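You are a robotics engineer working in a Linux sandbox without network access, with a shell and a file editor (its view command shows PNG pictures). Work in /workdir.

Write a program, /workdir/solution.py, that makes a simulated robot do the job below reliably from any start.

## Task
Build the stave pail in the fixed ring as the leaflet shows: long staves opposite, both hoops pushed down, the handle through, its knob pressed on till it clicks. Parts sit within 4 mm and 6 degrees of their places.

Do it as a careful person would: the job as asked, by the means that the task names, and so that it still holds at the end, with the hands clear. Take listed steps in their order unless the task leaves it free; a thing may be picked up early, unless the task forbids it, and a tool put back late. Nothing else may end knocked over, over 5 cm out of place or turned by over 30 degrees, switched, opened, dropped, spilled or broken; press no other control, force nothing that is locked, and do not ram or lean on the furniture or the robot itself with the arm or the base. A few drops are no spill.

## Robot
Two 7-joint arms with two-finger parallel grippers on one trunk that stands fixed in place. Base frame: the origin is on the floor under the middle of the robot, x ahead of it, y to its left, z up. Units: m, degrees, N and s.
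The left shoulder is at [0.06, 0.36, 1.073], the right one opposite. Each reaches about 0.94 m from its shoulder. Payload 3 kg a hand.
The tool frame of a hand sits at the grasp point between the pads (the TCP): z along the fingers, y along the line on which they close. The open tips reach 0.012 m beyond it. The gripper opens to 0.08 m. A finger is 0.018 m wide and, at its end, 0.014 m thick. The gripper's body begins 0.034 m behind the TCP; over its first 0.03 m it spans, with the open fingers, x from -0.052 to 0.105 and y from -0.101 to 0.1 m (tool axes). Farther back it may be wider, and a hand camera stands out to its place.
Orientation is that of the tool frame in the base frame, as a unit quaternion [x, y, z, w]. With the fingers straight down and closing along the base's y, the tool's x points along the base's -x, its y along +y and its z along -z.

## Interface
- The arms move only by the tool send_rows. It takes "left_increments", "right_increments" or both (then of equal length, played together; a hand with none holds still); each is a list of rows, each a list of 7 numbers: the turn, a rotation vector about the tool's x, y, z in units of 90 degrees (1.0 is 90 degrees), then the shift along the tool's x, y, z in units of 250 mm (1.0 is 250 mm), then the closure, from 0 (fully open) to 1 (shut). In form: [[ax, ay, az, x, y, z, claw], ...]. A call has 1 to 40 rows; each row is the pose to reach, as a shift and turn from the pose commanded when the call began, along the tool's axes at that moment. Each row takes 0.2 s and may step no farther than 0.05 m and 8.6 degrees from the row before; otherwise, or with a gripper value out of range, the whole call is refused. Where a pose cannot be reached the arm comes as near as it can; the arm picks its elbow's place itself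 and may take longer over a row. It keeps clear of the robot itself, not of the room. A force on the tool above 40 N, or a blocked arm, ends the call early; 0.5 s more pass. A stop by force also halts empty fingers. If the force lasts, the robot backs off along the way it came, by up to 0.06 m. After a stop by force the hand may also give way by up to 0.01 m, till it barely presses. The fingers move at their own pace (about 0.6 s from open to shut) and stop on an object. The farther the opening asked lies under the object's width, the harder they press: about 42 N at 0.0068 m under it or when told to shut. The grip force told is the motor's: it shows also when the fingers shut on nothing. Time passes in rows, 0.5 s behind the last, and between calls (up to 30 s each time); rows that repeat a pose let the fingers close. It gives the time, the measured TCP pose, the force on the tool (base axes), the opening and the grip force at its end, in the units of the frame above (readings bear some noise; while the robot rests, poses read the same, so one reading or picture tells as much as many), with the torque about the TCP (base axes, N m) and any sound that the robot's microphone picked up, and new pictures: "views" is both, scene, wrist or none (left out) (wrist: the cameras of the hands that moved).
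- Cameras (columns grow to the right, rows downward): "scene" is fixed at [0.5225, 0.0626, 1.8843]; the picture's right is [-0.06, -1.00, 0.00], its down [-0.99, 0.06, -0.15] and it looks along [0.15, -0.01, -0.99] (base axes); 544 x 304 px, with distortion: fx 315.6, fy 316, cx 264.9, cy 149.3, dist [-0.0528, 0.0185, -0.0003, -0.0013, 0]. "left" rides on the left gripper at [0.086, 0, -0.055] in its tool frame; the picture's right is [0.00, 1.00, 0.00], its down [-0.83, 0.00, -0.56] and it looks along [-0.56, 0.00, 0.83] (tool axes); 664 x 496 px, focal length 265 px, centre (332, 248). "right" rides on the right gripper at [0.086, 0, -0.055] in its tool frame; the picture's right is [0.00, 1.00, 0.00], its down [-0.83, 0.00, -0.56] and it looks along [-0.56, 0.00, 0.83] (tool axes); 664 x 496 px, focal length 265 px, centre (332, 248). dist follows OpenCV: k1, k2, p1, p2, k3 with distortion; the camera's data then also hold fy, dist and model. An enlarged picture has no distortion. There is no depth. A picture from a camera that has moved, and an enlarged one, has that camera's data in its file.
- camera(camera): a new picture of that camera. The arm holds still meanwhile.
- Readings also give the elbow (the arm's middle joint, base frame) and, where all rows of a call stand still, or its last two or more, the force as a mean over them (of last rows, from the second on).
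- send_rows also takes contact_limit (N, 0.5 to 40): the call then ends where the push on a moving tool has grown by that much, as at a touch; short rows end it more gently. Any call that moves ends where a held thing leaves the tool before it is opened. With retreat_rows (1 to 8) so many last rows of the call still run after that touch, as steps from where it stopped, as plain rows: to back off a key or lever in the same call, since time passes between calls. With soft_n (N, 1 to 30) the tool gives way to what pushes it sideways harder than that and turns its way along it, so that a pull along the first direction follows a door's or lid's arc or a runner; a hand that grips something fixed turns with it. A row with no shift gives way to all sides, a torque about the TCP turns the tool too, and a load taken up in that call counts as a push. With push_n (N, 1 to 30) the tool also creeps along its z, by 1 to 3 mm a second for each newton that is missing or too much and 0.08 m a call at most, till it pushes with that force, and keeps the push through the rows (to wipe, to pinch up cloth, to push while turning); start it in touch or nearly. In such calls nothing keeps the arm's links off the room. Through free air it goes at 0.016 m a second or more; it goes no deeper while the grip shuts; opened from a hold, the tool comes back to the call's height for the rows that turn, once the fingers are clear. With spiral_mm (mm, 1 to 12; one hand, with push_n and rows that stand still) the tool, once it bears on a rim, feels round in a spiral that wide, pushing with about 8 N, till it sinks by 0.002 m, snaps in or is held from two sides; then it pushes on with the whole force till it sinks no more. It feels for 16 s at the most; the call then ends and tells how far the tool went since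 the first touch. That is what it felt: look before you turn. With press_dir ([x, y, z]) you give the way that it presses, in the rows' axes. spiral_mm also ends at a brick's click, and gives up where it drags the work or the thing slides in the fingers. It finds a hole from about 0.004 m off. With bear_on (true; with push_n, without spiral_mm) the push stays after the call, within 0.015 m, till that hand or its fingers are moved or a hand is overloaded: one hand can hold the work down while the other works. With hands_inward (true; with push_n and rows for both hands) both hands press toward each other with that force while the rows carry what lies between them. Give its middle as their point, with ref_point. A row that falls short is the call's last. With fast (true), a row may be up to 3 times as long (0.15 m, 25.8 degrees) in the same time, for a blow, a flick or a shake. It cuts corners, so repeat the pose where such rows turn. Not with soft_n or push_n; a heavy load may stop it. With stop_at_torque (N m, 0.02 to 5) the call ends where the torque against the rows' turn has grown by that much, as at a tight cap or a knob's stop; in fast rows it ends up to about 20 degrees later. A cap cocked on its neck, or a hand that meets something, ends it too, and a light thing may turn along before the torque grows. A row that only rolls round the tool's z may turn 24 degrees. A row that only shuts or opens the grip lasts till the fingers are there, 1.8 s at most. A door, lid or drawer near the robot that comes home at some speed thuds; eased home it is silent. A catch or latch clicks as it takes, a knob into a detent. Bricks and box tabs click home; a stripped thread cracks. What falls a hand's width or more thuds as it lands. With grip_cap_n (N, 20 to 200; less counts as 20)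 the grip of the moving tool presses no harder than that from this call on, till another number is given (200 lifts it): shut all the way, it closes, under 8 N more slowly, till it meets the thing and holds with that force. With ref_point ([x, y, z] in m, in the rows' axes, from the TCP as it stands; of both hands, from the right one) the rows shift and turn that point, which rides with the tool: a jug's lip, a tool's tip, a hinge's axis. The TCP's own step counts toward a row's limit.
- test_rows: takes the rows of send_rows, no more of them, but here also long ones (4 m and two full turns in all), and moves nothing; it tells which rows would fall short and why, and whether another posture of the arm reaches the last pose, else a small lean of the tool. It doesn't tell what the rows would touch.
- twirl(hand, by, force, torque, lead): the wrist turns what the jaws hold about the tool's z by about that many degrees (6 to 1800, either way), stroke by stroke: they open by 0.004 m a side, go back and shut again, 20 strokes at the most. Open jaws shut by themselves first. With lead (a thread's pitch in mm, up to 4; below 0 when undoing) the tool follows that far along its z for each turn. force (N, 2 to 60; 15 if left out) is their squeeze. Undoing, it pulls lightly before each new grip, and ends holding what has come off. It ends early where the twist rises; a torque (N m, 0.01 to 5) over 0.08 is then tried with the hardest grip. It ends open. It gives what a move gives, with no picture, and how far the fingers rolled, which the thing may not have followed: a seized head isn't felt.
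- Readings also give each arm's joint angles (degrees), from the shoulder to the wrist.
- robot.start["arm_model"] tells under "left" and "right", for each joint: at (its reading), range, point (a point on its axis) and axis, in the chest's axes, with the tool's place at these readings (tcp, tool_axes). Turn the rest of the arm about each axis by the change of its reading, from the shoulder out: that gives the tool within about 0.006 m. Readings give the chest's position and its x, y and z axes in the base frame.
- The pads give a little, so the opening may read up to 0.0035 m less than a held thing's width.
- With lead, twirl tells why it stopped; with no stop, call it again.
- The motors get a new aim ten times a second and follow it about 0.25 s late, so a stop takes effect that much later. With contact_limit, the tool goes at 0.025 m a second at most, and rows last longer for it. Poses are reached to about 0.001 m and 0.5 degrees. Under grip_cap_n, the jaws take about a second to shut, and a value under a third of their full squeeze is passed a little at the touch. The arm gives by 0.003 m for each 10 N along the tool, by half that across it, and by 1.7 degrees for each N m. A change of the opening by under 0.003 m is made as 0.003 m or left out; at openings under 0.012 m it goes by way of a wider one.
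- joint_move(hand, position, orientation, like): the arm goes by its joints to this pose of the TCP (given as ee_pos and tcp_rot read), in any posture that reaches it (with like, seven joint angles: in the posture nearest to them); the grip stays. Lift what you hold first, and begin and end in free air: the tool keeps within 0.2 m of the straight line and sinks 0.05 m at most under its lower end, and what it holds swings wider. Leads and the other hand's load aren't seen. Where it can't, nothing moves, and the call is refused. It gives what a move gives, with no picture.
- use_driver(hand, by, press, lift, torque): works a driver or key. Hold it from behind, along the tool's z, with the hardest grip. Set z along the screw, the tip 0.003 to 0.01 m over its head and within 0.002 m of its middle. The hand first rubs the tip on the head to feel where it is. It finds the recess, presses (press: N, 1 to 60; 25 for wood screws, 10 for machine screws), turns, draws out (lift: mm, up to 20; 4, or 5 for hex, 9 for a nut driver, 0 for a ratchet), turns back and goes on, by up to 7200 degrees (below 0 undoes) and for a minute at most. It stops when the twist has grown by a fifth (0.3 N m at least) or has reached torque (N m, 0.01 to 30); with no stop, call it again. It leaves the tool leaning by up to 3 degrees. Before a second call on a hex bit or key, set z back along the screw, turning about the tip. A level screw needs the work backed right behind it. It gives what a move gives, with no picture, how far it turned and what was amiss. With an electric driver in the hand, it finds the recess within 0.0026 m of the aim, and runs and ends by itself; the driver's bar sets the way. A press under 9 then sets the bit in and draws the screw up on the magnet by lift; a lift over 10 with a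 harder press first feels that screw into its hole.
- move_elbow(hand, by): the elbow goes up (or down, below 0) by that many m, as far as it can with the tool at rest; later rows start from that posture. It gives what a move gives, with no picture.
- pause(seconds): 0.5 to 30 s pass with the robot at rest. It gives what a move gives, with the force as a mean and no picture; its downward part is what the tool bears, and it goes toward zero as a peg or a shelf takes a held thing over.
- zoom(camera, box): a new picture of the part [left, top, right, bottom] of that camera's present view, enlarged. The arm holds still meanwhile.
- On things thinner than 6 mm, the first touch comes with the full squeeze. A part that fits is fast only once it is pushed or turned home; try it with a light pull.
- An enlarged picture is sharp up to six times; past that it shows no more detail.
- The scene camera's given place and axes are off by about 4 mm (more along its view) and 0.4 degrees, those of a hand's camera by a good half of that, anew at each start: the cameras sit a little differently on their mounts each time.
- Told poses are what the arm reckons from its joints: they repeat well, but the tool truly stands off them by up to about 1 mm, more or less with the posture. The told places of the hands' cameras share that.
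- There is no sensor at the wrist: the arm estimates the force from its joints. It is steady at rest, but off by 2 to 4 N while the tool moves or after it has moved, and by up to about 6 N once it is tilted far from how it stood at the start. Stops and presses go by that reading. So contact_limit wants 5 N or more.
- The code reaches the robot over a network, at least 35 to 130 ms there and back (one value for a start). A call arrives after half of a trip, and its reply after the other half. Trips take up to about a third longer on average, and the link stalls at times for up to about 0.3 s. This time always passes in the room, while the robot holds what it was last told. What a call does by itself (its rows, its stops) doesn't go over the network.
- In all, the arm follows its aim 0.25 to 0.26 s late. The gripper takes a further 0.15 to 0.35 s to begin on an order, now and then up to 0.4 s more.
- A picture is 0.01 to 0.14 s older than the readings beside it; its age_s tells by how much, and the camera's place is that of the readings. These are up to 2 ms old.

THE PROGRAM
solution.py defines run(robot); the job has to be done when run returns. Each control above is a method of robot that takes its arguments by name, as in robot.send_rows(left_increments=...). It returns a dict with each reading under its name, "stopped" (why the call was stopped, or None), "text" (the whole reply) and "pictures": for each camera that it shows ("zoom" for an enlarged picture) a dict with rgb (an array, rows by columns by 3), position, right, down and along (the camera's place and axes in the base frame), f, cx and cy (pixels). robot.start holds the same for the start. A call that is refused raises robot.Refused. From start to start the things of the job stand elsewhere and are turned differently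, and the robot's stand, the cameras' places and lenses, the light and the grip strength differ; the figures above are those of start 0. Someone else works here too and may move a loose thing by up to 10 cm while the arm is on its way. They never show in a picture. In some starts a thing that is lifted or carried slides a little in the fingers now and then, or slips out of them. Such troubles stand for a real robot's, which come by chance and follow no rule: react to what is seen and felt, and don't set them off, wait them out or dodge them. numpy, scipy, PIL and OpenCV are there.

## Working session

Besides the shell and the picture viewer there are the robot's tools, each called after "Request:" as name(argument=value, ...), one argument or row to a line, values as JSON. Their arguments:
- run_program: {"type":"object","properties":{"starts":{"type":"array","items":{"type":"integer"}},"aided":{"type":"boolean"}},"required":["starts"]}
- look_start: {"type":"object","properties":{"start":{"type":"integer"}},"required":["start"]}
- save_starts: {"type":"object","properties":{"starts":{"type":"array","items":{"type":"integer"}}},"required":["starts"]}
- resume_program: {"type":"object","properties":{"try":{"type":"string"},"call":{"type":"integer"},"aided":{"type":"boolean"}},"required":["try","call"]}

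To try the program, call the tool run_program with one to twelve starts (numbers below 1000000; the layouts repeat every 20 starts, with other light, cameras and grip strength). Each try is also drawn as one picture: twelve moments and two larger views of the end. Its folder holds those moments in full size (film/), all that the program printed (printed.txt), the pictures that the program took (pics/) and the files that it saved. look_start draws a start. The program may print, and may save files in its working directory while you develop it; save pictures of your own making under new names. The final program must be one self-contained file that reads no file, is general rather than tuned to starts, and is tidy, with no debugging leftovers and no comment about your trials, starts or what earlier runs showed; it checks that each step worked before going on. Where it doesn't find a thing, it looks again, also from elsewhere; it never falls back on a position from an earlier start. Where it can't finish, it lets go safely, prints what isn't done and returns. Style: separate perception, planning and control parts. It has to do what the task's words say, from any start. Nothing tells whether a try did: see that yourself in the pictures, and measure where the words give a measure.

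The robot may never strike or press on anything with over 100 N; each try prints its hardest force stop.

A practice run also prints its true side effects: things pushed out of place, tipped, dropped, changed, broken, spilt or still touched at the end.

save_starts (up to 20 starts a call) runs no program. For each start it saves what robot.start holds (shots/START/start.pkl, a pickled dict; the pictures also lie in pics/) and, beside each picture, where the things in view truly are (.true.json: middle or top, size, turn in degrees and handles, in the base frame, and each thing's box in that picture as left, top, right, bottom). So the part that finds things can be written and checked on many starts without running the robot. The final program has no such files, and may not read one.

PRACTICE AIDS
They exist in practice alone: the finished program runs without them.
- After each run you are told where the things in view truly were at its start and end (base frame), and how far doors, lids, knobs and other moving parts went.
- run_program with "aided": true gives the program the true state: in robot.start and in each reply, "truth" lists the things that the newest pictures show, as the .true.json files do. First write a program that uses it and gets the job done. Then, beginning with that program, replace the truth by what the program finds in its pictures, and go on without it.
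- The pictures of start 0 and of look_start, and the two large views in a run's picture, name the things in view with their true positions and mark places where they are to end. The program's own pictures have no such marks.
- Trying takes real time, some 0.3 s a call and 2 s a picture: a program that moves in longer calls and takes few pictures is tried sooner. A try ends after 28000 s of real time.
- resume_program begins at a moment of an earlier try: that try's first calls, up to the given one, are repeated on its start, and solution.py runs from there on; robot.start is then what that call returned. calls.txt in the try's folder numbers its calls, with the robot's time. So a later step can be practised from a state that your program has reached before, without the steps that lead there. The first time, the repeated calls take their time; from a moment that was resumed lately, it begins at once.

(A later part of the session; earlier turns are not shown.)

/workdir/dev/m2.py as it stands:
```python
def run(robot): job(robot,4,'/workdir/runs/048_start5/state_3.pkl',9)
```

```bash
cd /workdir; wc -l dev/src/*; cat dev/ev.sh; cat dev/r.sh; cat dev/b.sh; cat dev/dbg.py; cat dev/m1.py
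```

```text
    31 dev/src/00_head.py
   127 dev/src/10_geometry.py
   255 dev/src/20_shapes.py
   199 dev/src/30_views.py
   311 dev/src/31_finding.py
   108 dev/src/32_strays.py
   254 dev/src/40_routes.py
   178 dev/src/41_staves.py
   177 dev/src/42_loose.py
   190 dev/src/43_retrieval.py
   146 dev/src/60_control.py
   258 dev/src/70_workshop.py
   280 dev/src/71_stock.py
   241 dev/src/72_stavework.py
    87 dev/src/73_hoopwork.py
   210 dev/src/74_handlework.py
    30 dev/src/80_run.py
  3082 total
#!/bin/bash
for d in /workdir/runs/$1*; do echo "== $(basename $d)"; grep -E "DROP|REVIEW|PICKUP|PRINT|Error|heard|SURE|left the tool" $d/dbg.txt | grep -v "mm high" | sed -e 's/Standing the staves: //; s/; looking them over//; s/PRINT //; s/  */ /g; s/vs truth/~/g; s/np.float64//; s/array//g; s/STOP stopped in//; s/: the held thing.*//; s/strays \[.*\] missing/missing/' | grep -v -E "dropped|A stave has fallen|slipped out" | cut -c1-${2:-150}; done
#!/bin/bash
# r.sh run state first [last]
cd /workdir; p=/workdir/runs/$1/state_$2.pkl
echo "def run(robot): job(robot,$3,'$p',${4:-9})" > dev/m2.py; dev/b.sh dev/m2.py
python3 -c "import pickle;print('call',pickle.load(open('$p','rb'))['call'])"
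#!/bin/bash
cd /workdir; cat dev/src/[0-8]*.py dev/dbg.py "$@" > solution.py; python3 -c "import solution" && python3 -m pyflakes solution.py 2>/dev/null | head


import pickle,sys,time as _time
np.set_printoptions(precision=1,suppress=True,linewidth=200)
LOG=[]; CALLS=[0]; QUIET=open('dbg.txt','w'); G=globals()
MUTE=[False]
def say(*a):
    if not MUTE[0] or a[0] in('PRINT','    STOP'): _print('[%d]'%CALLS[0],*a,file=QUIET,flush=True)
_print=print
def print(*a):
    say('PRINT',*a)
    if str(a[0]).startswith('GAVE'): _print(*a)
class Spy:
    def __init__(s,r): s._r=r; s.start=r.start; s.Refused=r.Refused; s.truth=r.start.get('truth'); s.pic=None; s.last=None
    def __getattr__(s,n):
        f=getattr(s._r,n)
        def g(**kw):
            CALLS[0]+=1; r=f(**kw)
            if r.get('pictures'): s.truth=r.get('truth'); s.pic=list(r['pictures'].values())[0]
            if 'time' in r: s.last=r
            for l in r['text'].split('\n'):
                if 'heard' in l or 'out of reach' in l: say('   ',l[:150])
            if r.get('stopped'): say('    STOP',r['stopped'][:70],r['left_wrist_force'],r['right_wrist_force'])
            if 'left_increments' in kw and 'right_increments' in kw: say('   both',*(np.array(r[k])*f for k,f in(('left_ee_pos',1e3),('right_ee_pos',1e3),('left_wrist_force',1),('right_wrist_force',1))))
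            return r
        return g
def nm(shape): return next((k for k,v in G.items() if v is shape),None)
def near(truth,body):
    key={'SHO':'short','LON':'long','BRO':'broad','NAR':'narrow','HAN':'pail handle','KNO':'knob'}[nm(body.shape)[:3]]
    truth=[t for t in truth or [] if key in t['name']]
    if not truth: return ''
    t=min(truth,key=lambda t:np.linalg.norm(np.array(t['centre'])-body.middle))
    return 'vs truth %s tilt %s/%.1f'%((body.middle-t['centre']+OFF)*1e3,t['tilt'],angle(body.pose[:3,2],Z))
OFF=np.zeros(3)
def pack(x):
    if isinstance(x,list): return [pack(y) for y in x]
    if isinstance(x,Body): return (nm(x.shape),x.pose)
    return nm(x) if isinstance(x,Shape) else x
def spy(robot):
    R=Spy(robot); look=Arm.look
    def look2(s,around=None):
        v=look(s,around); pic=dict(R.pic); pic['rgb']=cv2.imencode('.jpg',np.ascontiguousarray(pic['rgb'],np.uint8),[1,97])[1]
        v.rec=dict(pic=pic,cam=v.pose,tool=s.tool,width=s.width,truth=R.truth,call=CALLS[0],arm=s.name); return v
    Arm.look=look2
    def wrap(name,show):
        f=G[name]
        def g(views,*a):
            a0=[pack(x) for x in a]; r=f(views,*a); t=[x for v in views for x in v.rec.get('truth') or []]
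            for v in views: v.rec['cam']=v.pose
            LOG.append(dict(fn=name,views=[v.rec for v in views],args=a0,out=r and r.pose))
            out='NONE' if r is None else show(r,views,t,*a)
            if out: say(name[7:],out)
            return r
        G[name]=g
    def st(r,views,t,shape,place,others,*a):
        l,s,f=stance(r,place); return 'lean %.1f sway %.1f foot %s sup %.2f %s'%(l,s,f*1e3,support(views,r,others),near(t,r))
    def se(r,views,t,stave,place,others):
        l,s,f=stance(r,place); sup=support(views,r,others)
        if abs(l)>1.5 or abs(s)>1.5 or np.abs(f).max()>.002 or sup<.6: return '%.0f '%azimuth(place[:3,0])+st(r,views,t,0,place,others)
    def hd(r,views,t,tool,load,others):
        b=Body(r.shape,tool@r.pose); d=r.pose@inverse(load.pose)
        return '%s shift %s turn %s sup %.2f %s'%(nm(r.shape)[:3],d[:3,3]*1e3,np.degrees(Rotation.from_matrix(d[:3,:3]).as_rotvec()),support(views,b,others),near(t,b))
    def ot(r,views,t,*a): return '%s %s sup %.2f %s'%(nm(r.shape),r.middle*1e3,support(views,r,a[-1]),near(t,r))
    wrap('refind_racked',st); wrap('refind_seated',se); wrap('refind_held',hd); wrap('refind_resting',ot); wrap('refind_hoop',ot)
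    frs=G['find_racked_staves']
    def frs2(views,rack):
        e=dict(fn='frs',views=[v.rec for v in views],args=[rack.pose],out=None); LOG.append(e); r=frs(views,rack); e['out']=pack(r)
        say('rack',rack.middle*1e3,' '.join('%.0f,%.0f:%.2f'%(*b.middle[:2]*1e3,support(views,b,[rack,*all_but(r,b)])) for b in r)); return r
    G['find_racked_staves']=frs2
    fp=G['footprints']
    def fp2(view,tint,variants,count=3,known=()):
        r=fp(view,tint,variants,count,known); LOG.append(dict(fn='fp',views=[view.rec],args=[tint,nm(variants[0].shape),pack(list(known))],out=pack(r)))
        say('footprints',nm(variants[0].shape),[tuple(int(x) for x in b.middle*1e3) for b in r]); return r
    G['footprints']=fp2
    reg=G['register']
    def reg2(v,l,o): r=reg(v,l,o); say('reg',v.rec['arm'][0],r*1e3,*['%.2f'%support([v],b,o) for b in l]); return r
    G['register']=reg2
    return R
def dump(): pickle.dump(LOG,open('log.pkl','wb'))
def save(shop,tag):
    S=dict(call=CALLS[0],arms=[(a.bias,a.correction,a.mount,a.kinematics.__dict__,pack(a.load),a.source,a.opening,a.focal,a.centre,a.picture_size) for a in shop.arms],
      tint=shop.tint,pail=shop.pail,rack=shop.rack.pose,floor=shop.floor,last={k:v for k,v in shop.robot.last.items() if k!='pictures'},**{k:pack(getattr(shop,k)) for k in ('racked','seated','fitted','strays','slots')})
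    pickle.dump(S,open('state_%s.pkl'%tag,'wb')); say('STATE',tag)
def restore(R,path):
    S=pickle.load(open(path,'rb')); B=lambda x: x and Body(G[x[0]],x[1]); shop=Workshop.__new__(Workshop); shop.robot=R; arms=[]; CALLS[0]=S['call']; R.last=S['last']
    for name,t in zip(('left','right'),S['arms']):
        a=Arm.__new__(Arm); a.robot,a.name=R,name; a.kinematics=Kinematics.__new__(Kinematics)
        a.bias,a.correction,a.mount,a.kinematics.__dict__,l,a.source,a.opening,a.focal,a.centre,a.picture_size=t; a.load=B(l); a.read(S['last']); arms.append(a)
    shop.left,shop.right=shop.arms=tuple(arms); shop.tint,shop.floor,shop.rack=S['tint'],S['floor'],Body(RACK,S['rack']); shop.set_pail(S['pail']); shop.keep_out=np.zeros((0,3))
    for k in ('racked','seated','fitted','strays','slots'): setattr(shop,k,[B(x) for x in S.get(k,S['racked'] if k=='slots' else [])])
    OFF[:]=np.array([.81,.1,.755])-shop.pail[:3,3]
    return shop
def report(R,tag,C=np.array([.81,.1])):
    out=[]
    for t in R.truth or []:
        c=np.array(t['centre']); d=c[:2]-C
        if np.linalg.norm(d)<.13 and t['name']!='pail bottom':
            if 'stave' in t['name']: out.append('%s%.0f r%.0f z%.0f t%d'%(t['name'][0],np.degrees(np.arctan2(d[1],d[0])),np.linalg.norm(d)*1e3,t['foot_top_z'][0]*1e3-755,t['tilt']))
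            else: out.append('%s %s t%d'%(t['name'],t['centre'],t['tilt']))
    say(tag,' | '.join(out))
def job(robot,first=0,path=None,last=9,leave=True):
    R=spy(robot); t=_time.time(); shop=restore(R,path) if path else Workshop(R)
    seat,insp=StaveWork.seat,StaveWork.inspect
    def seat2(s,arm,stave,place,plan,ar): say('=== seat',round(azimuth(place[:3,0])),arm.name,'cost %.1f'%plan.cost); save(shop,'s%d'%len(shop.seated)); return seat(s,arm,stave,place,plan,ar)
    rev,pp,ex=Stock.review,Stock.plan_pickup,Racking.exchange
    def rev2(s):
        for a in shop.arms: s.set_down(a)
        n=len(LOG); MUTE[0]=True; t=_time.time()
        try: rev(s)
        finally: MUTE[0]=False
        T=[x for v in LOG[n]['views'] for x in v.get('truth') or []]; del LOG[n+1:]
        say('REVIEW racked',len(shop.racked),'seated',len(shop.seated),'strays',['%s %s %s'%(nm(b.shape)[0],b.middle*1e3,near(T,b)) for b in shop.strays],'missing',s.missing(LONG_STAVE),s.missing(SHORT_STAVE),round(_time.time()-t)); save(shop,'r%d'%CALLS[0])
    def pp2(s,b):
        t=_time.time(); r=pp(s,b); say('PICKUP',b.middle*1e3,'out',b.pose[:3,0]*10,'up',b.pose[:3,2]*10,r and (r[0].name,round(r[1].cost*1e3,1),'edge' if on_edges(r[1].grip) else 'face',r[1].grip[:3,3]*1e3,r[1].tool[:3,2]*10,r[1].opening),round(_time.time()-t)); save(shop,'p%d'%CALLS[0]); return r
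    Stock.review,Stock.plan_pickup=rev2,pp2
    ms=Stock.make_sure_of; rs=G['refit_stray']; SH=[0]
    def rs2(*a): r=rs(*a); SH[0]=r[0]; return r
    def ms2(s,b): r=ms(s,b); m,MUTE[0]=MUTE[0],False; say('SURE',nm(b.shape)[0],b.middle*1e3,'%.2f'%SH[0],near(R.truth,b)); MUTE[0]=m; return r
    Stock.make_sure_of=ms2; G['refit_stray']=rs2
    def insp2(s,arm,lim): insp(s,arm,lim); report(R,'   ->')
    StaveWork.seat,StaveWork.inspect=seat2,insp2
    steps=steps_of(shop)
    try:
        for k in range(first,min(last+1,len(steps))):
            say('######## step',k,steps[k][0])
            if k==6 and first==6: steps[k][1].__self__.__dict__.update(restore_handle(shop))
            steps[k][1]()
            if k==0: OFF[:]=np.array([.81,.1,.755])-shop.pail[:3,3]; say('survey',shop.pail[:3,3]*1e3,shop.right.bias*1e3)
            report(R,'   =>'); save(shop,str(k))
    except (Trouble,robot.Refused) as e:
        import traceback; print('GAVE UP',k,e); say(traceback.format_exc()); save(shop,'fail')
    finally: dump()
    if leave: shop.leave()
def restore_handle(shop):
    u=sorted((b for b in shop.seated if b.shape is LONG_STAVE),key=lambda b:-b.middle[1]); a,b=(outward(x.pose,[outer_radius(HOLE_HEIGHT),0,HOLE_HEIGHT]) for x in u)
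    return dict(uprights=u,crowns=np.concatenate([x.cloud[x.shape.cloud[:,2]>SHORT_HEIGHT] for x in u]),entry=a,exit=b,axis=unit(a-b))
def rejoin(robot,path):
    R=spy(robot); shop=restore(R,path)
    for a in shop.arms: a.read(robot.start)
    return R,shop
def shot(v,name): cv2.imwrite(name,cv2.imdecode(v.rec['pic']['rgb'],1)[...,::-1])
def run(robot): job(robot)
```

```bash
cd /workdir; cat dev/src/70_workshop.py dev/src/71_stock.py
```

```text
# ======================================================================================
# The job: what is known of the table, and moves over it
# ======================================================================================

ATTEMPTS = 6
PARKING = np.array([0.5, 0.45, 1.05])


class Workshop:
    """The two arms, and what has been seen of the table."""

    def __init__(self, robot):
        self.robot = robot
        self.left, self.right = self.arms = Arm(robot, "left"), Arm(robot, "right")
        self.floor = min(PARKING[2], *(arm.tool[2, 3] for arm in self.arms)) - 0.04
        self.tint = self.pail = self.rack = None
        self.base, self.slots, self.racked, self.strays, self.seated, self.fitted = [], [], [], [], [], []
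        self.keep_out = np.zeros((0, 3))

    @property
    def table_height(self):
        return self.pail[2, 3] + RING_FOOT

    def bodies(self, *left_out):
        rack = [self.rack] if self.rack else []
        return all_but(self.base + rack + self.racked + self.strays + self.seated + self.fitted, *left_out)

    def place_of(self, stave):
        """The place in the ring that the stave stands nearest to."""
        bearing = azimuth(inward(self.pail, stave.middle))
        return self.pail @ pose(axes=turn(Z, bearing - wrapped(bearing - 90, period=STAVE_SPAN)))

    def other(self, arm):
        return self.left if arm is self.right else self.right

    def obstacles(self, arm):
        """Points on all that the hand has to keep off."""
        other = self.other(arm)
        return np.concatenate([self.keep_out, outward(other.tool, other.cloud()), cloud_of(self.bodies())])

    def router(self, arm):
        clouds = [self.obstacles(arm)]
        if self.pail is not None:
            behind = grid(np.arange(0, 0.3, 0.008), span(0.9, 0.008), [0])
            clouds.append(self.pail[:3, 3] + 0.2 * X + behind + 2 * behind[:, :1] * Z)
        return Router(arm.kinematics, Relief(self.floor, np.concatenate(clouds)), arm.cloud())

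    def travel(self, arm, goal, opening=None):
        """Takes the hand through free air to the goal."""
        if opening is not None and opening < arm.opening:
            arm.grip(opening)
        arm.opening = arm.opening if opening is None else opening
        self.get_clear(arm)
        arm.follow(self.router(arm).route(arm.tool, arm.twist, goal))
        arm.settle(goal)

    def get_clear(self, arm):
        """Draws a hand that stands among things up and back till it is in free air."""
        router = self.router(arm)
        if router.relief.clears(shifted(arm.tool, 0.003 * Z), router.cloud):
            return
        options = []
        for way in [Z] if arm.load else [-arm.tool[:3, 2], unit(Z - arm.tool[:3, 2]), Z]:
            tools = np.array([shifted(arm.tool, distance * way) for distance in np.arange(0.01, 0.2, 0.01)])
            free = router.relief.clears(tools, router.cloud) & (arm.kinematics.spare(tools) > 0)
            if free.any():
                tools = tools[:free.argmax() + 1]
                gap = arm.kinematics.gaps(tools, arm.opening, self.obstacles(arm)).min()
                options.append(Option(0.01 * len(tools) + 30 * shortfall(gap, 0.004), tools[-1]))
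        if options:
            arm.move(cheapest(options).pose)

    def hover_over(self, arm, goal, opening, way=None, least=0.035):
        """The nearest pose in free air from which the goal is reached in a straight line."""
        way = -goal[:3, 2] if way is None else way
        router = self.router(arm)
        for distance in np.arange(least, 0.2, 0.005):
            hover = shifted(goal, distance * way)
            if router.relief.clears(shifted(hover, -0.002 * Z), hand_cloud(opening)):
                return hover
        raise Trouble("there is no room for the hand")

    def park(self, arm):
        goal = pose(PARKING * [1, np.sign(arm.kinematics.shoulder[1]), 1], DOWN)
        if apart(arm.tool, goal)[0] > 0.01:
            self.travel(arm, goal)
            arm.relax()

    def view(self, arm, target, direction, distance, twist=None, around=None, level=None):
        """Looks at the target from as near to the wished viewpoint as the arm gets."""
        self.get_clear(arm)
        if not arm.load:
            arm.opening = FULL_OPENING
        twist = arm.twist if twist is None else twist
        self.travel(arm, self.router(arm).viewpoint(arm.mount, target, direction, distance, twist, level))
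        return arm.look(around)

    def views_of(self, arm, target, distance, leans, around=None):
        """Views from above, one after another for as long as they are wanted.

        Each leans so far toward the arm's shoulder and so far to the side. Those that the arm
        has no way to are left out.
        """
        home = unit((arm.kinematics.shoulder - target) * [1, 1, 0])
        for toward, aside in leans:
            with contextlib.suppress(NoWay):
                yield self.view(arm, target, Z + toward * home + aside * np.cross(Z, home), distance, 0, around)

    def wide_views(self, arm, target):
        return self.views_of(arm, target, 0.42, ((0.1, 0), (0.7, 0), (0.4, 0.4), (0.4, -0.4)))

    # ---------------------------------------------------------------- getting to know the table

    def survey(self):
        self.find_pail()
        self.floor = self.table_height + RACK_HEIGHT + 0.01
        self.keep_out = outward(self.rack.pose, grid(span(0.135, 0.01), span(0.135, 0.01), [0.21]))
        for arm in self.arms:
            self.calibrate(arm)
        self.find_staves()
        self.floor, self.keep_out = self.table_height + RACK_HEIGHT, np.zeros((0, 3))

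    def find_pail(self):
        self.park(self.right)
        middle = np.r_[WORK_AREA.mean(axis=0), TABLE_HEIGHTS.mean()]
        for view in self.wide_views(self.left, middle):
            self.tint = measure_table_tint(view)
            pail = find_pail(view, self.tint)
            if pail is not None:
                self.set_pail(pail)
                rack = find_rack(view, self.tint, pail)
                if rack:
                    self.rack = rack
                    return
        raise Trouble("the ring and the rack were not found")

    def set_pail(self, pail):
        self.pail = pail
        self.base = [Body(RING, pail), Body(BOTTOM, pail)]

    def calibrate(self, arm):
        """Measures the errors of the arm and its camera, by looking at the bottom from all round."""
        self.park(self.other(arm))
        target = outward(self.pail, BOTTOM_THICKNESS * Z)
        home = unit((arm.kinematics.shoulder - target) * [1, 1, 0])
        way = np.sign(arm.kinematics.twist_range.mean())
        side = way * np.cross(Z, home)
        views = [self.view(arm, target, Z + lean, distance, way * twist, self.base[0].cloud)
                 for lean, distance, twist in (
                     (home, 0.4, 0), (0.3 * home - 0.4 * side, 0.25, -85), (0.1 * home, 0.19, 0),
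                     (0.8 * home, 0.2, 0), (0.3 * home + 0.4 * side, 0.25, 85), (0.2 * home, 0.33, 170))]
        pail, correction = calibrate(views, self.pail)
        if arm is self.left:
            self.set_pail(upright_pail(pail))
        arm.calibrate(self.pail[:3, 3] - pail[:3, 3], correction)

    def find_staves(self):
        arm, views = self.right, []
        target = self.rack.middle + 0.11 * Z
        frame_points = np.concatenate([self.keep_out, self.rack.cloud])
        for lean, twist in ((0 * X, 150), (0.3 * Y, 60), (0 * X, -20), (-0.5 * X, 0), (-0.4 * Y, 70)):
            views.append(self.view(arm, target, Z + lean, 0.28, twist, frame_points))
            rack = find_rack(views[-1], self.tint, self.pail) if len(views) >= 3 else None
            if rack:
                try:
                    self.rack, self.racked = rack, find_racked_staves(views, rack)
                    self.slots = [Body(stave.shape, stave.pose) for stave in self.racked]
                    return
                except Trouble as trouble:
                    print(f"{trouble}; looking again")
        raise Trouble("the staves were not found")

    def locate(self, arm, shape):
        """Finds a loose part on the table, and makes sure of it from nearby. Returns the last view too."""
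        variants = resting_poses(shape, self.table_height)
        target = self.pail[:3, 3] + 0.2 * unit(arm.kinematics.shoulder * Y) - 0.1 * X
        for wide in self.wide_views(arm, target):
            for rough in footprints(wide, self.tint, variants, 3, self.bodies()):
                around = padded(rough.cloud, 0.03 + 0.15 * shape.radius)
                views = list(self.views_of(arm, rough.middle, 0.16 + shape.radius, ((0.7, 0), (0.1, 0)), around))
                body = views and refind_resting(views, variants, rough.middle, 0.01, self.bodies())
                if body:
                    return body, views[-1]
        raise Trouble("it is nowhere to be seen")

    # ---------------------------------------------------------------- holding things

    def fetch(self, arm, shape, grips_on, goals, opening, widths):
        """Picks a loose part off the table, again and again if it has been moved or slips away."""
        for _ in range(ATTEMPTS):
            body, view = self.locate(arm, shape)
            grip = plan_transfer(arm.kinematics, body, grips_on(body), goals, opening,
                                 self.obstacles(arm), clutter(view, self.tint))
            try:
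                self.travel(arm, self.hover_over(arm, body.pose @ grip, opening, Z, 0.05), opening)
                body = refind_resting([arm.look(body.cloud)], [body], body.middle, 0.006, self.bodies())
                if not body:
                    raise Trouble("it is no longer where it lay")
                self.close_in(arm, body.pose @ grip, Z)
                self.take(arm, body, widths)
                self.check_load(arm)
                return
            except Trouble as trouble:
                print(f"Picking up a part: {trouble}")
                self.put_back(arm, opening)
        raise Trouble("it could not be picked up")

    def choose_goal(self, arm, goals, opening):
        """The row of poses, among the goals for the load, that the arm manages best."""
        goal = plan_goal(arm.kinematics, arm.tool, inverse(arm.load.pose), goals, opening, self.obstacles(arm))
        if goal.pose is None:
            raise Trouble("as it is held, its place is out of reach")
        return goal.pose

    @staticmethod
    def close_in(arm, goal, way):
        """Brings the open fingers round a thing, coming from that way."""
        arm.feel(chained(arm.tool, [shifted(goal, 0.025 * way), goal], 0.005), 9)
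        if apart(arm.tool, goal)[0] > 0.003:
            raise Trouble("the fingers met something")

    def take(self, arm, body, widths):
        """Shuts the fingers on the body and lifts it."""
        arm.grip(0.0)
        if not widths[0] < arm.width < widths[1]:
            raise Trouble("the fingers did not close on it")
        arm.load, arm.source = Body(body.shape, inverse(arm.tool) @ body.pose), arm.tool
        arm.move(shifted(arm.tool, 0.06 * Z), 0.012)
        if arm.width < widths[0]:
            arm.load = None
            raise Slipped("it slipped out of the fingers")

    def check_load(self, arm, watchers=()):
        """Sees how the load lies in the hand by now, if it shows; also through other hands' cameras."""
        views = [hand.look(padded(arm.held().cloud, 0.005)) for hand in (arm, *watchers)]
        arm.load = refind_held(views, arm.tool, arm.load, self.bodies()) or arm.load

    def put_back(self, arm, opening):
        """Sets a load down where it was taken, or else on what lies below it, and opens the fingers."""
        if arm.load and arm.source is None:
            arm.feel(line(arm.tool, shifted(arm.tool, (self.table_height - arm.held().cloud[:, 2].min()) * Z), 0.005))
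        elif arm.load:
            self.travel(arm, shifted(arm.source, 0.06 * Z))
            arm.feel(line(arm.tool, shifted(arm.source, 0.001 * Z), 0.005))
        arm.grip(opening)
        arm.load = None

    def leave(self):
        """Sets down what the hands still hold, and takes them clear of the work."""
        for arm in self.arms[::-1]:
            try:
                if arm.load:
                    self.put_back(arm, min(arm.width + 0.018, FULL_OPENING))
                self.park(arm)
            except (Trouble, self.robot.Refused) as trouble:
                print(f"The {arm.name} hand could not be taken clear: {trouble}")


# ======================================================================================
# The job: the rack, and staves that have fallen
# ======================================================================================

def lower_stave(shop, arm, plan_way, watchers=()):
    """Brings the held stave down a way of poses, and feels its tongue into the groove.

    The way is planned anew after every look, as the stave may have slid in the fingers.
    If that fails, the hand goes back up as it came.
    """
    def legs(out=0.0):
        shop.check_load(arm, watchers)
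        way = plan_way()
        low = max(k for k, stave in enumerate(way) if stave[2, 3] > way[-1][2, 3] + 0.028)
        tools = [arm.holding(shifted(stave, out * way[-1][:3, 0])) for stave in way]
        return tools[:low + 1], tools[low:]

    shop.travel(arm, arm.holding(plan_way()[0]))
    upper, _ = legs()
    arm.follow(chained(arm.tool, upper, 0.015))
    try:
        for out in (0, 0.0015, -0.0015, 0.003, -0.003):
            _, last = legs(out)
            arm.settle(last[0])
            arm.feel(chained(arm.tool, last[1:], 0.004))
            if arm.tool[2, 3] < last[-1][2, 3] + 0.0025:
                return
            print(f"The stave stands {1000 * (arm.tool[2, 3] - last[-1][2, 3]):.0f} mm high; trying again")
            arm.move(last[0], 0.008)
        raise Trouble("its tongue does not find the groove")
    except Trouble:
        arm.follow(chained(arm.tool, upper[::-1], 0.015))
        raise


def ease_open(arm):
    """Opens the fingers in steps, so that a stave that barely stands gets no kick."""
    for opening in (arm.width - 0.003, arm.width + 0.0005, arm.width + 0.009):
        arm.grip(opening)


class Stock:
    """Keeps track of the staves, takes them out of the rack and brings fallen ones back into it.

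    A long stave may also be put in a short one's slot, or a little along the row from its own.
    """

    def __init__(self, shop, places):
        self.shop, self.places = shop, places
        self.slots = shop.slots + [
            Body(LONG_STAVE, shifted(slot.pose, 0.025 * (slot.shape is LONG_STAVE) * self.toward_ring(slot)))
            for slot in shop.slots]
        self.random = np.random.default_rng(0)

    def toward_ring(self, stave):
        """The way along the stave's row that leads to the ring."""
        return stave.pose[:3, 1] * np.sign(inward(stave.pose, self.shop.pail[:3, 3])[1])

    def foremost(self, shape):
        """The racked staves of that shape which have a free run along their row toward the ring."""
        def blocks(other, stave):
            way = other.middle - stave.middle
            return abs(way @ stave.pose[:3, 0]) < 0.035 and way @ self.toward_ring(stave) > 0

        racked = self.shop.racked
        return [stave for stave in racked
                if stave.shape is shape and not any(blocks(other, stave) for other in all_but(racked, stave))]

    def free_slots(self, shape, *left_out):
        staves = all_but(self.shop.racked + self.shop.strays, *left_out)
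        return [slot.pose for slot in self.slots
                if slot.shape is shape and all(gap_between(slot, stave) > 0.006 for stave in staves)]

    def racking(self, shape, slots=None, *left_out):
        slots = self.free_slots(shape, *left_out) if slots is None else slots
        return Racking(shape, slots, self.shop.bodies(*left_out), self.shop.table_height)

    # ---------------------------------------------------------------- out of the rack and into it

    def pick(self, arm, stave, grip):
        shop, opening = self.shop, opening_for(grip)
        way = Z if on_edges(grip) else -(stave.pose @ grip)[:3, 2]
        shop.park(shop.other(arm))
        shop.travel(arm, shop.hover_over(arm, stave.pose @ grip, opening, way), opening)
        if abs(self.look_at(arm, stave)) > 3:
            raise Trouble("a stave no longer stands as it stood")
        shop.close_in(arm, stave.pose @ grip, way)
        with self.left_out(stave):
            shop.take(arm, stave, widths_for(grip))

    def look_at(self, arm, stave):
        """Sees how a stave stands in the rack. Returns by how many degrees its lean has changed."""
        seen = refind_racked([arm.look(stave.cloud)], stave.shape, stave.pose, self.shop.bodies(stave), 0.012)
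        if not seen:
            raise Trouble("a stave is not where it stood")
        lean = stance(seen, stave.pose)[0]
        stave.pose = in_row(seen, stave.pose)
        return lean

    @contextlib.contextmanager
    def left_out(self, stave):
        """Strikes a stave off the table's lists while it is taken; if that fails, it is taken to be still there."""
        shop = self.shop
        lists = shop.racked, shop.strays
        shop.racked, shop.strays = (all_but(staves, stave) for staves in lists)
        try:
            yield
        except Trouble:
            shop.racked, shop.strays = lists
            raise

    def put_in_rack(self, arm, slots=None, watchers=()):
        """Stands the held stave in the best of the slots; in any free one, if none are given."""
        shape = arm.load.shape
        racking = self.racking(shape, slots)

        def plan_way():
            way = racking.way_down(arm.kinematics, inverse(arm.load.pose)).pose
            if way is None:
                raise Trouble("as it is held, no slot can be reached")
            racking.slots = shifted(way[-1], -0.002 * Z - 0.0005 * way[-1][:3, 0])[None]
            return way

        lower_stave(self.shop, arm, plan_way, watchers)
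        ease_open(arm)
        arm.grip(opening_for(inverse(arm.load.pose)))
        arm.load = None
        self.shop.racked.append(Body(shape, racking.slots[0]))
        self.shop.get_clear(arm)

    def set_down(self, arm):
        """Empties a hand after a mishap."""
        if arm.load:
            with contextlib.suppress(Trouble):
                self.put_in_rack(arm)
        self.shop.put_back(arm, EDGE_OPENING if arm.opening > FACE_OPENING or arm.width > FACE_OPENING
                           else FACE_OPENING)

    # ---------------------------------------------------------------- after a mishap

    def overviews(self):
        """Views of the rack and the ring from several sides, a little different each time."""
        shop, views = self.shop, []
        for arm in shop.arms:
            shop.park(arm)
        (x, y, _), (far_x, far_y, _) = self.region()
        shop.keep_out = grid(np.arange(x, far_x, 0.01), np.arange(y, far_y, 0.01), [shop.table_height + 0.21])
        try:
            for target, leans in ((shop.rack.middle, ((0.3, -0.5), (0.1, 0), (0.6, 0), (0.3, 0.5))),
                                  (shop.pail[:3, 3], ((0.3, -0.5), (0.1, 0), (0.4, 0.5)))):
                views += shop.views_of(shop.right, target + 0.03 * Z, 0.33,
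                                       leans + self.random.uniform(-0.12, 0.12, np.shape(leans)))
        finally:
            shop.keep_out = np.zeros((0, 3))
        return views

    def region(self):
        """The lowest and the highest corner of the space in which the middle of a fallen stave may lie."""
        cloud = cloud_of([self.shop.rack, *self.shop.base])
        return np.array([cloud.min(axis=0) + (-0.08, -0.2, 0.003), cloud.max(axis=0) + (0.07, 0.15, 0.09)])

    def review(self):
        """Finds out afresh which staves stand in the ring, which in the rack, and where the others lie."""
        for arm in self.shop.arms:
            self.set_down(arm)
        shop, views = self.shop, self.overviews()
        fixtures, believed = [shop.rack, *shop.base], shop.racked + shop.seated + shop.strays
        seen = []
        moved = [stave for stave in shop.racked if all(np.linalg.norm(stave.middle - slot.middle) > 0.02
                                                       for slot in shop.slots)]
        for home in self.places + shop.slots + moved:
            others = fixtures + [stave for stave in believed if np.linalg.norm(stave.middle - home.middle) > 0.04]
            in_ring = home in self.places
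            stave = (refind_seated(views, home, home.pose, others) if in_ring
                     else refind_racked(views, home.shape, home.pose, others, 0.04))
            if stave and (share := support(views, stave, others)) > FAIR_SUPPORT:
                seen.append((share, in_ring, Body(home.shape, (in_groove if in_ring else in_row)(stave, home.pose))))
        shop.racked, shop.seated, shop.strays = [], [], []
        for _, in_ring, stave in sorted(seen, key=lambda item: -item[0]):
            if (stave.pose is not None and self.missing(stave.shape)
                    and not any(overlap(stave, other) for other in shop.racked + shop.seated)):
                (shop.seated if in_ring else shop.racked).append(stave)
        for shape in (LONG_STAVE, SHORT_STAVE):
            while self.missing(shape) and (stray := find_stray(
                    views, shape, shop.tint, shop.racked + shop.seated + shop.strays, fixtures, self.region())):
                shop.strays.append(stray)
        shop.strays = [stray for stray in shop.strays if self.make_sure_of(stray)]
        shop.base[1].pose = refind_bottom(views[-3:], shop.pail, shop.seated + shop.strays)

    def make_sure_of(self, stave):
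        """Looks at a fallen stave from nearby, to see just how it lies. Tells whether it is there at all."""
        shop = self.shop
        looker = min(shop.arms, key=lambda arm: np.linalg.norm(stave.middle - arm.kinematics.shoulder))
        shop.park(shop.other(looker))
        views = list(shop.views_of(looker, stave.middle, 0.22, ((0.2, -0.5), (0.2, 0.5), (0.7, 0)),
                                   padded(stave.cloud, 0.015)))
        share, seen = refit_stray(views, stave, shop.bodies(stave))
        stave.pose = seen.pose
        return share > FAIR_SUPPORT

    def missing(self, shape):
        shop = self.shop
        return (sum(place.shape is shape for place in self.places)
                - sum(stave.shape is shape for stave in shop.racked + shop.seated + shop.strays))

    def plan_pickup(self, stave):
        shop = self.shop
        plan = self.racking(stave.shape, None, stave).best_pickup(
            [arm.kinematics for arm in shop.arms], stave, self.meeting_spot(), self.random)
        return plan and (next(arm for arm in shop.arms if arm.kinematics is plan[0]), plan[1])

    def meeting_spot(self):
        """The place on the table over which the hands meet: between the rack and the ring."""
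        shop = self.shop
        return np.r_[((shop.rack.middle + shop.pail[:3, 3]) / 2 - 0.09 * X + 0.05 * Y)[:2], shop.table_height]

    def retrieve(self, stave):
        """Brings a fallen stave into the rack, if there is a way to; tells whether there was."""
        shop, plan = self.shop, self.plan_pickup(stave)
        if not plan:
            return False
        print("A stave has fallen; picking it up")
        arm, pick = plan
        shop.park(shop.other(arm))
        shop.travel(arm, shop.hover_over(arm, pick.tool, pick.opening, pick.way), pick.opening)
        if support([arm.look(padded(stave.cloud, 0.005))], stave, shop.bodies(stave)) < 0.2:
            raise Trouble("the fallen stave no longer lies as it lay")
        shop.close_in(arm, pick.tool, pick.way)
        with self.left_out(stave):
            shop.take(arm, Body(stave.shape, pick.tool @ inverse(pick.grip)), widths_for(pick.grip))
        shop.get_clear(arm)
        shop.check_load(arm, self.watch(arm))
        if self.racking(stave.shape).way_down(arm.kinematics, inverse(arm.load.pose)).pose is None:
            arm = self.exchange(arm)
        shop.park(shop.other(arm))
        self.put_in_rack(arm)
        self.review()
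        return True

    def watch(self, arm):
        """Has the other hand look at the load, if it can. Returns the hands that do."""
        shop, watcher, middle = self.shop, self.shop.other(arm), arm.held().middle
        limb = np.linspace([backed(arm.tool, 0.15)[:3, 3], backed(arm.tool, 0.25)[:3, 3]],
                           [backed(arm.tool, 0.25)[:3, 3], arm.kinematics.shoulder], 30).reshape(-1, 1, 3)
        shop.keep_out = (limb + grid(span(0.1, 0.02), span(0.1, 0.02), [0.5])).reshape(-1, 3)
        try:
            shop.view(watcher, middle, unit((watcher.kinematics.shoulder - middle) * [1, 1, 0]) + 0.6 * Z, 0.28, 0)
            return [watcher]
        except NoWay:
            return []
        finally:
            shop.keep_out = np.zeros((0, 3))

    def exchange(self, giver):
        """Passes the load to the other hand, and returns that hand."""
        shop, shape, taker = self.shop, giver.load.shape, self.shop.other(giver)
        plan = self.racking(shape).exchange(giver.kinematics, taker.kinematics, inverse(giver.load.pose),
                                            self.meeting_spot())
        if not plan:
            raise Trouble("as it is held, the other hand cannot take it")
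        grip, meeting = plan
        opening = opening_for(grip)
        shop.park(taker)
        shop.travel(giver, giver.holding(meeting))
        shop.travel(taker, shop.hover_over(taker, meeting @ grip, opening), opening)
        shop.check_load(giver, [taker])
        goal = giver.held().pose @ grip
        shop.close_in(taker, goal, -goal[:3, 2])
        taker.grip(0.0)
        if not widths_for(grip)[0] < taker.width < widths_for(grip)[1]:
            taker.grip(opening)
            shop.park(taker)
            raise Trouble("the other hand did not get hold of it")
        taker.load, taker.source = Body(shape, inverse(grip)), None
        given, giver.load = inverse(giver.load.pose), None
        giver.grip(opening_for(given))
        giver.move(backed(giver.tool, 0.08))
        return taker
```

```bash
cd /workdir; cat dev/src/72_stavework.py
```

```text
# ======================================================================================
# The job: the staves
# ======================================================================================

class StaveWork:
    """Brings the staves from the rack into the ring."""

    # The leaflet's order: the long ones, the far four, the near four.
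    LONG_PLACES = (90, -90)
    SHORT_PLACES = (-54, -18, 18, 54, 234, 126, 198, 162)
    PATIENCE, HANDOVER_COST, WORST_COST = 12, 8.0, 300.0

    def __init__(self, shop):
        self.shop = shop
        self.stock = None

    def run(self):
        """Goes on after a mishap, unless too many rounds go by with no stave added."""
        shop = self.shop
        places = [(LONG_STAVE, degrees) for degrees in self.LONG_PLACES]
        places += [(SHORT_STAVE, degrees) for degrees in self.SHORT_PLACES]
        self.stock = Stock(shop, [Body(shape, shop.pail @ pose(axes=turn(Z, degrees))) for shape, degrees in places])
        rounds, most, in_doubt = 0, 0, False
        while in_doubt or len(shop.seated) < STAVE_COUNT:
            try:
                if in_doubt:
                    self.stock.review()
                    self.inspect(shop.right, 0.0035)
                if len(shop.seated) < STAVE_COUNT:
                    self.advance(retrieve_first=rounds < 4)
                in_doubt = False
            except Trouble as trouble:
                print(f"Standing the staves: {trouble}; looking them over")
                in_doubt = True
            rounds, most = (0, len(shop.seated)) if len(shop.seated) > most else (rounds + 1, most)
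            if rounds > self.PATIENCE:
                raise Trouble("no further stave gets into the ring")

    def advance(self, retrieve_first):
        """Does the first thing that can be done: to bring back a fallen stave, or to serve an empty place.

        The second long stave would stand in the way of the first, so it waits for that one if it can.
        If it stands already, the first waits for its neighbours, which keep it from tipping.
        """
        shop, (first, second, *_) = self.shop, self.stock.places
        empty = [place for place in self.stock.places if not any(overlap(stave, place) for stave in shop.seated)]
        if first in empty:
            waiting = second if second in empty else first
            empty.sort(key=lambda place: place is waiting)
        servings = [functools.partial(self.serve, place) for place in empty
                    if all(gap_between(place, stray) > 0.003 for stray in shop.strays)]
        retrievals = [functools.partial(self.stock.retrieve, stray) for stray in shop.strays]
        if not any(task() for task in (retrievals + servings if retrieve_first else servings + retrievals)):
            raise Trouble("a stave is lost or lies where no hand can take it")

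    def plan(self, arm, stave, source, place, around):
        shop = self.shop
        if stave.shape is LONG_STAVE:
            plan = plan_long_seating(arm.kinematics, source, place, cloud_of(shop.bodies(stave)))
        else:
            plan = plan_short_seating(arm.kinematics, source, place, around)
        way_out = [shifted(source, rise * Z) @ plan.grip for rise in (0, 0.03)]
        if arm.kinematics.gaps(way_out, opening_for(plan.grip), cloud_of(shop.strays)).min(initial=1.0) < 0.004:
            plan.cost = math.inf
        return plan

    def serve(self, place):
        """Seats a stave at the place, if there is a way to; tells whether there was.

        The left arm reaches little of the rack, so the right one may first have to move a stave nearer.
        """
        shop, stock = self.shop, self.stock
        staves, around = stock.foremost(place.shape), Surroundings(shop.seated + shop.strays, place.pose)
        if not staves:
            return False
        plan, arm, stave = min(((self.plan(arm, stave, stave.pose, place.pose, around), arm, stave)
                                for arm in shop.arms for stave in staves), key=lambda option: option[0].cost)
        if plan.cost > self.HANDOVER_COST:
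            nearest = min(staves, key=lambda stave: np.linalg.norm(stave.middle[:2]))
            cost, grip, slot = self.plan_hand_over(nearest, place.pose, around)
            if cost < min(plan.cost, self.WORST_COST):
                stock.pick(shop.right, nearest, grip)
                stock.put_in_rack(shop.right, [slot])
                stock.look_at(shop.right, shop.racked[-1])
                return True
        if plan.cost < self.WORST_COST:
            self.seat(arm, stave, place.pose, plan, around)
        return plan.cost < self.WORST_COST

    def plan_hand_over(self, stave, place, around):
        """The cost, the right hand's grip and the slot for that. A long stave will tip against the rail there."""
        shop, options = self.shop, [(math.inf, None, None)]
        slots = sorted(self.stock.free_slots(stave.shape, stave),
                       key=lambda slot: np.linalg.norm(slot[:3, 3] - shop.left.kinematics.shoulder))
        for slot in slots if stave.shape is LONG_STAVE else slots[:1]:
            if stave.shape is LONG_STAVE:
                move = plan_long_seating(shop.right.kinematics, stave.pose, slot, cloud_of(shop.bodies(stave)))
                onward = self.plan(shop.left, stave, leaning(slot, RAIL_LEAN), place, around)
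            else:
                move, onward = Seating(0.0, face_grip(1, depth=0.016)), self.plan(shop.left, stave, slot, place, around)
            options.append((self.HANDOVER_COST + move.cost + onward.cost, move.grip, slot))
        return min(options, key=lambda option: option[0])

    def seat(self, arm, stave, place, plan, around):
        shop = self.shop
        self.clear_groove(place)
        self.stock.pick(arm, stave, plan.grip)
        lower_stave(shop, arm, lambda: plan_descent(shop.router(arm), arm.load, place, plan, around))
        self.let_go(arm, place, around)
        shop.seated.append(Body(stave.shape, place))
        self.inspect(arm, 0.0035)

    def clear_groove(self, place):
        """Drags the loose bottom back with the fingertips if it has shifted over the place."""
        shop = self.shop
        for _ in range(3):
            shift = shop.base[1].pose[:3, 3] - shop.pail[:3, 3]
            if dot(shift, place[:3, 0]) < 0.0013:
                return
            obstacles = cloud_of(shop.bodies(shop.base[1]))
            plans = {arm: plan_bottom_touch(arm.kinematics, place, obstacles) for arm in shop.arms}
            arm = min(plans, key=lambda arm: plans[arm].cost)
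            if plans[arm].pose is None:
                return
            print("The bottom has shifted; dragging it back")
            start = shifted(plans[arm].pose, 0.005 * Z)
            shop.park(shop.other(arm))
            shop.travel(arm, shop.hover_over(arm, start, 0.0), 0.0)
            shop.close_in(arm, start, -start[:3, 2])
            arm.feel(line(arm.tool, shifted(start, -0.008 * Z), 0.0015))
            pressed = shifted(arm.tool, -0.0015 * Z)
            dragged = shifted(pressed, -shift - 0.001 * unit(shift))
            arm.follow(chained(arm.tool, [pressed, dragged], 0.0005))
            arm.move(shifted(dragged, 0.006 * Z), 0.002)
            self.inspect(arm, 0.0035)

    # ---------------------------------------------------------------- letting go

    def let_go(self, arm, place, seated):
        stave = arm.held()
        if stave.shape is LONG_STAVE:
            self.let_go_guarded(arm, place)
        elif stance(stave, place)[0] > -1.5:
            arm.grip(LET_GO_OPENING)
        else:
            _, upright = plan_nudge(arm.kinematics, stave, place, arm.tool[:3, :3], seated)
            arm.grip(LET_GO_OPENING)
            arm.follow(line(arm.tool, upright, 0.003, 2) + [upright], NUDGE_OPENING)
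        arm.load = None
        arm.move(backed(arm.tool, 0.025), 0.008)

    def let_go_guarded(self, arm, place):
        """A long stave barely stands by itself; the other hand's fingertips keep it from tipping inward."""
        shop, guard = self.shop, self.shop.other(arm)
        obstacles = [outward(arm.tool, hand_cloud(LOOSE_EDGE_OPENING)), cloud_of(shop.bodies())]
        plan = plan_guard(guard.kinematics, arm.held(), place, np.concatenate(obstacles))
        with contextlib.nullcontext() if plan.pose is None else self.propped(guard, *plan.pose):
            ease_open(arm)
        arm.grip(EDGE_OPENING)

    @contextlib.contextmanager
    def propped(self, guard, aloof, touch):
        """Holds the fingertips just inside a long stave; then tips it outward and lets it come to rest slowly."""
        out = unit(touch[:3, 3] - aloof[:3, 3])
        hover = self.shop.hover_over(guard, aloof, 0.0)
        self.shop.travel(guard, hover, 0.0)
        guard.move(aloof, 0.01)
        guard.settle(aloof)
        guard.move(shifted(touch, -0.002 * out), 0.003)
        yield
        guard.move(shifted(touch, GUARD_PUSH * out), 0.001)
        guard.move(shifted(touch, -0.006 * out), 0.0004)
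        guard.follow(chained(guard.tool, [aloof, hover], 0.008))

    # ---------------------------------------------------------------- standing straight

    def inspect(self, arm, limit):
        """Sets upright the seated staves whose lean takes their middle farther than the limit from its place."""
        shop = self.shop
        for _ in range(ATTEMPTS):
            self.measure(arm, limit)
            errors = {stave: abs(math.radians(stance(stave, shop.place_of(stave))[0])) * stave.shape.middle[2]
                      for stave in shop.seated}
            if max(errors.values(), default=0) < limit:
                return
            stave = max(errors, key=errors.get)
            print("A stave leans; setting it upright")
            tipped = stave.shape is LONG_STAVE and stance(stave, shop.place_of(stave))[0] < 0
            arm = self.prop(stave) if tipped and not shop.fitted else self.straighten(stave)
        raise Trouble("a stave does not stay upright")

    def measure(self, arm, limit):
        """Sees how the seated staves stand; from several sides, if one seems farther off than the limit."""
        shop, views, seen = self.shop, [], [None]
        shop.park(shop.other(arm))
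        places = [shop.place_of(stave) for stave in shop.seated]
        around = cloud_of(shop.base + shop.seated)
        for view in shop.views_of(arm, outward(shop.pail, 0.09 * Z), 0.27, ((0.3, 0), (0.5, 0.5), (0.5, -0.5)), around):
            views.append(view)
            seen = [refind_seated(views, stave, place, shop.bodies(stave)) for stave, place in zip(shop.seated, places)]
            if all(body and np.linalg.norm(inward(place, body.middle) - body.shape.middle) < limit
                   for body, place in zip(seen, places)):
                break
        poses = [body and in_groove(body, place) for body, place in zip(seen, places)]
        if any(matrix is None for matrix in poses):
            raise Trouble("a stave does not stand in the groove")
        for stave, matrix in zip(shop.seated, poses):
            stave.pose = matrix
        shop.base[1].pose = refind_bottom(views, shop.pail, shop.seated + shop.fitted)

    def prop(self, stave):
        """Raises a long stave that has tipped inward. Returns the arm that did it."""
        shop, place = self.shop, self.shop.place_of(stave)
        obstacles = cloud_of(shop.bodies(stave))
        plans = {arm: plan_guard(arm.kinematics, stave, place, obstacles) for arm in shop.arms}
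        arm = min(plans, key=lambda arm: plans[arm].cost)
        if plans[arm].pose is None:
            return self.straighten(stave)
        shop.park(shop.other(arm))
        with self.propped(arm, *plans[arm].pose):
            stave.pose = place
        return arm

    def straighten(self, stave):
        """Sets a stave upright with the fingers astride its top. Returns the arm that did it."""
        shop, place = self.shop, self.shop.place_of(stave)
        seated = Surroundings(all_but(shop.seated + shop.fitted, stave), place)
        plans = [(*plan_nudge(arm.kinematics, stave, place, (place @ face_grip(side, slant))[:3, :3], seated), arm)
                 for arm, side, slant in itertools.product(shop.arms, (-1, 1), (-15, 15))]
        _, upright, arm = min(plans, key=lambda plan: plan[0])
        height = 2 * stave.shape.middle[2] - 0.007
        way = outward(stave.pose, [mid_wall(height), 0, height]) - outward(upright, FINGERTIP * Z)
        astride = shifted(upright, dot(way, place[:3, 0]) * place[:3, 0])
        shop.park(shop.other(arm))
        shop.travel(arm, shop.hover_over(arm, astride, NUDGE_OPENING), NUDGE_OPENING)
        shop.close_in(arm, astride, -astride[:3, 2])
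        arm.follow(line(arm.tool, upright, 0.003) + [upright])
        arm.move(backed(arm.tool, 0.025), 0.008)
        return arm
```

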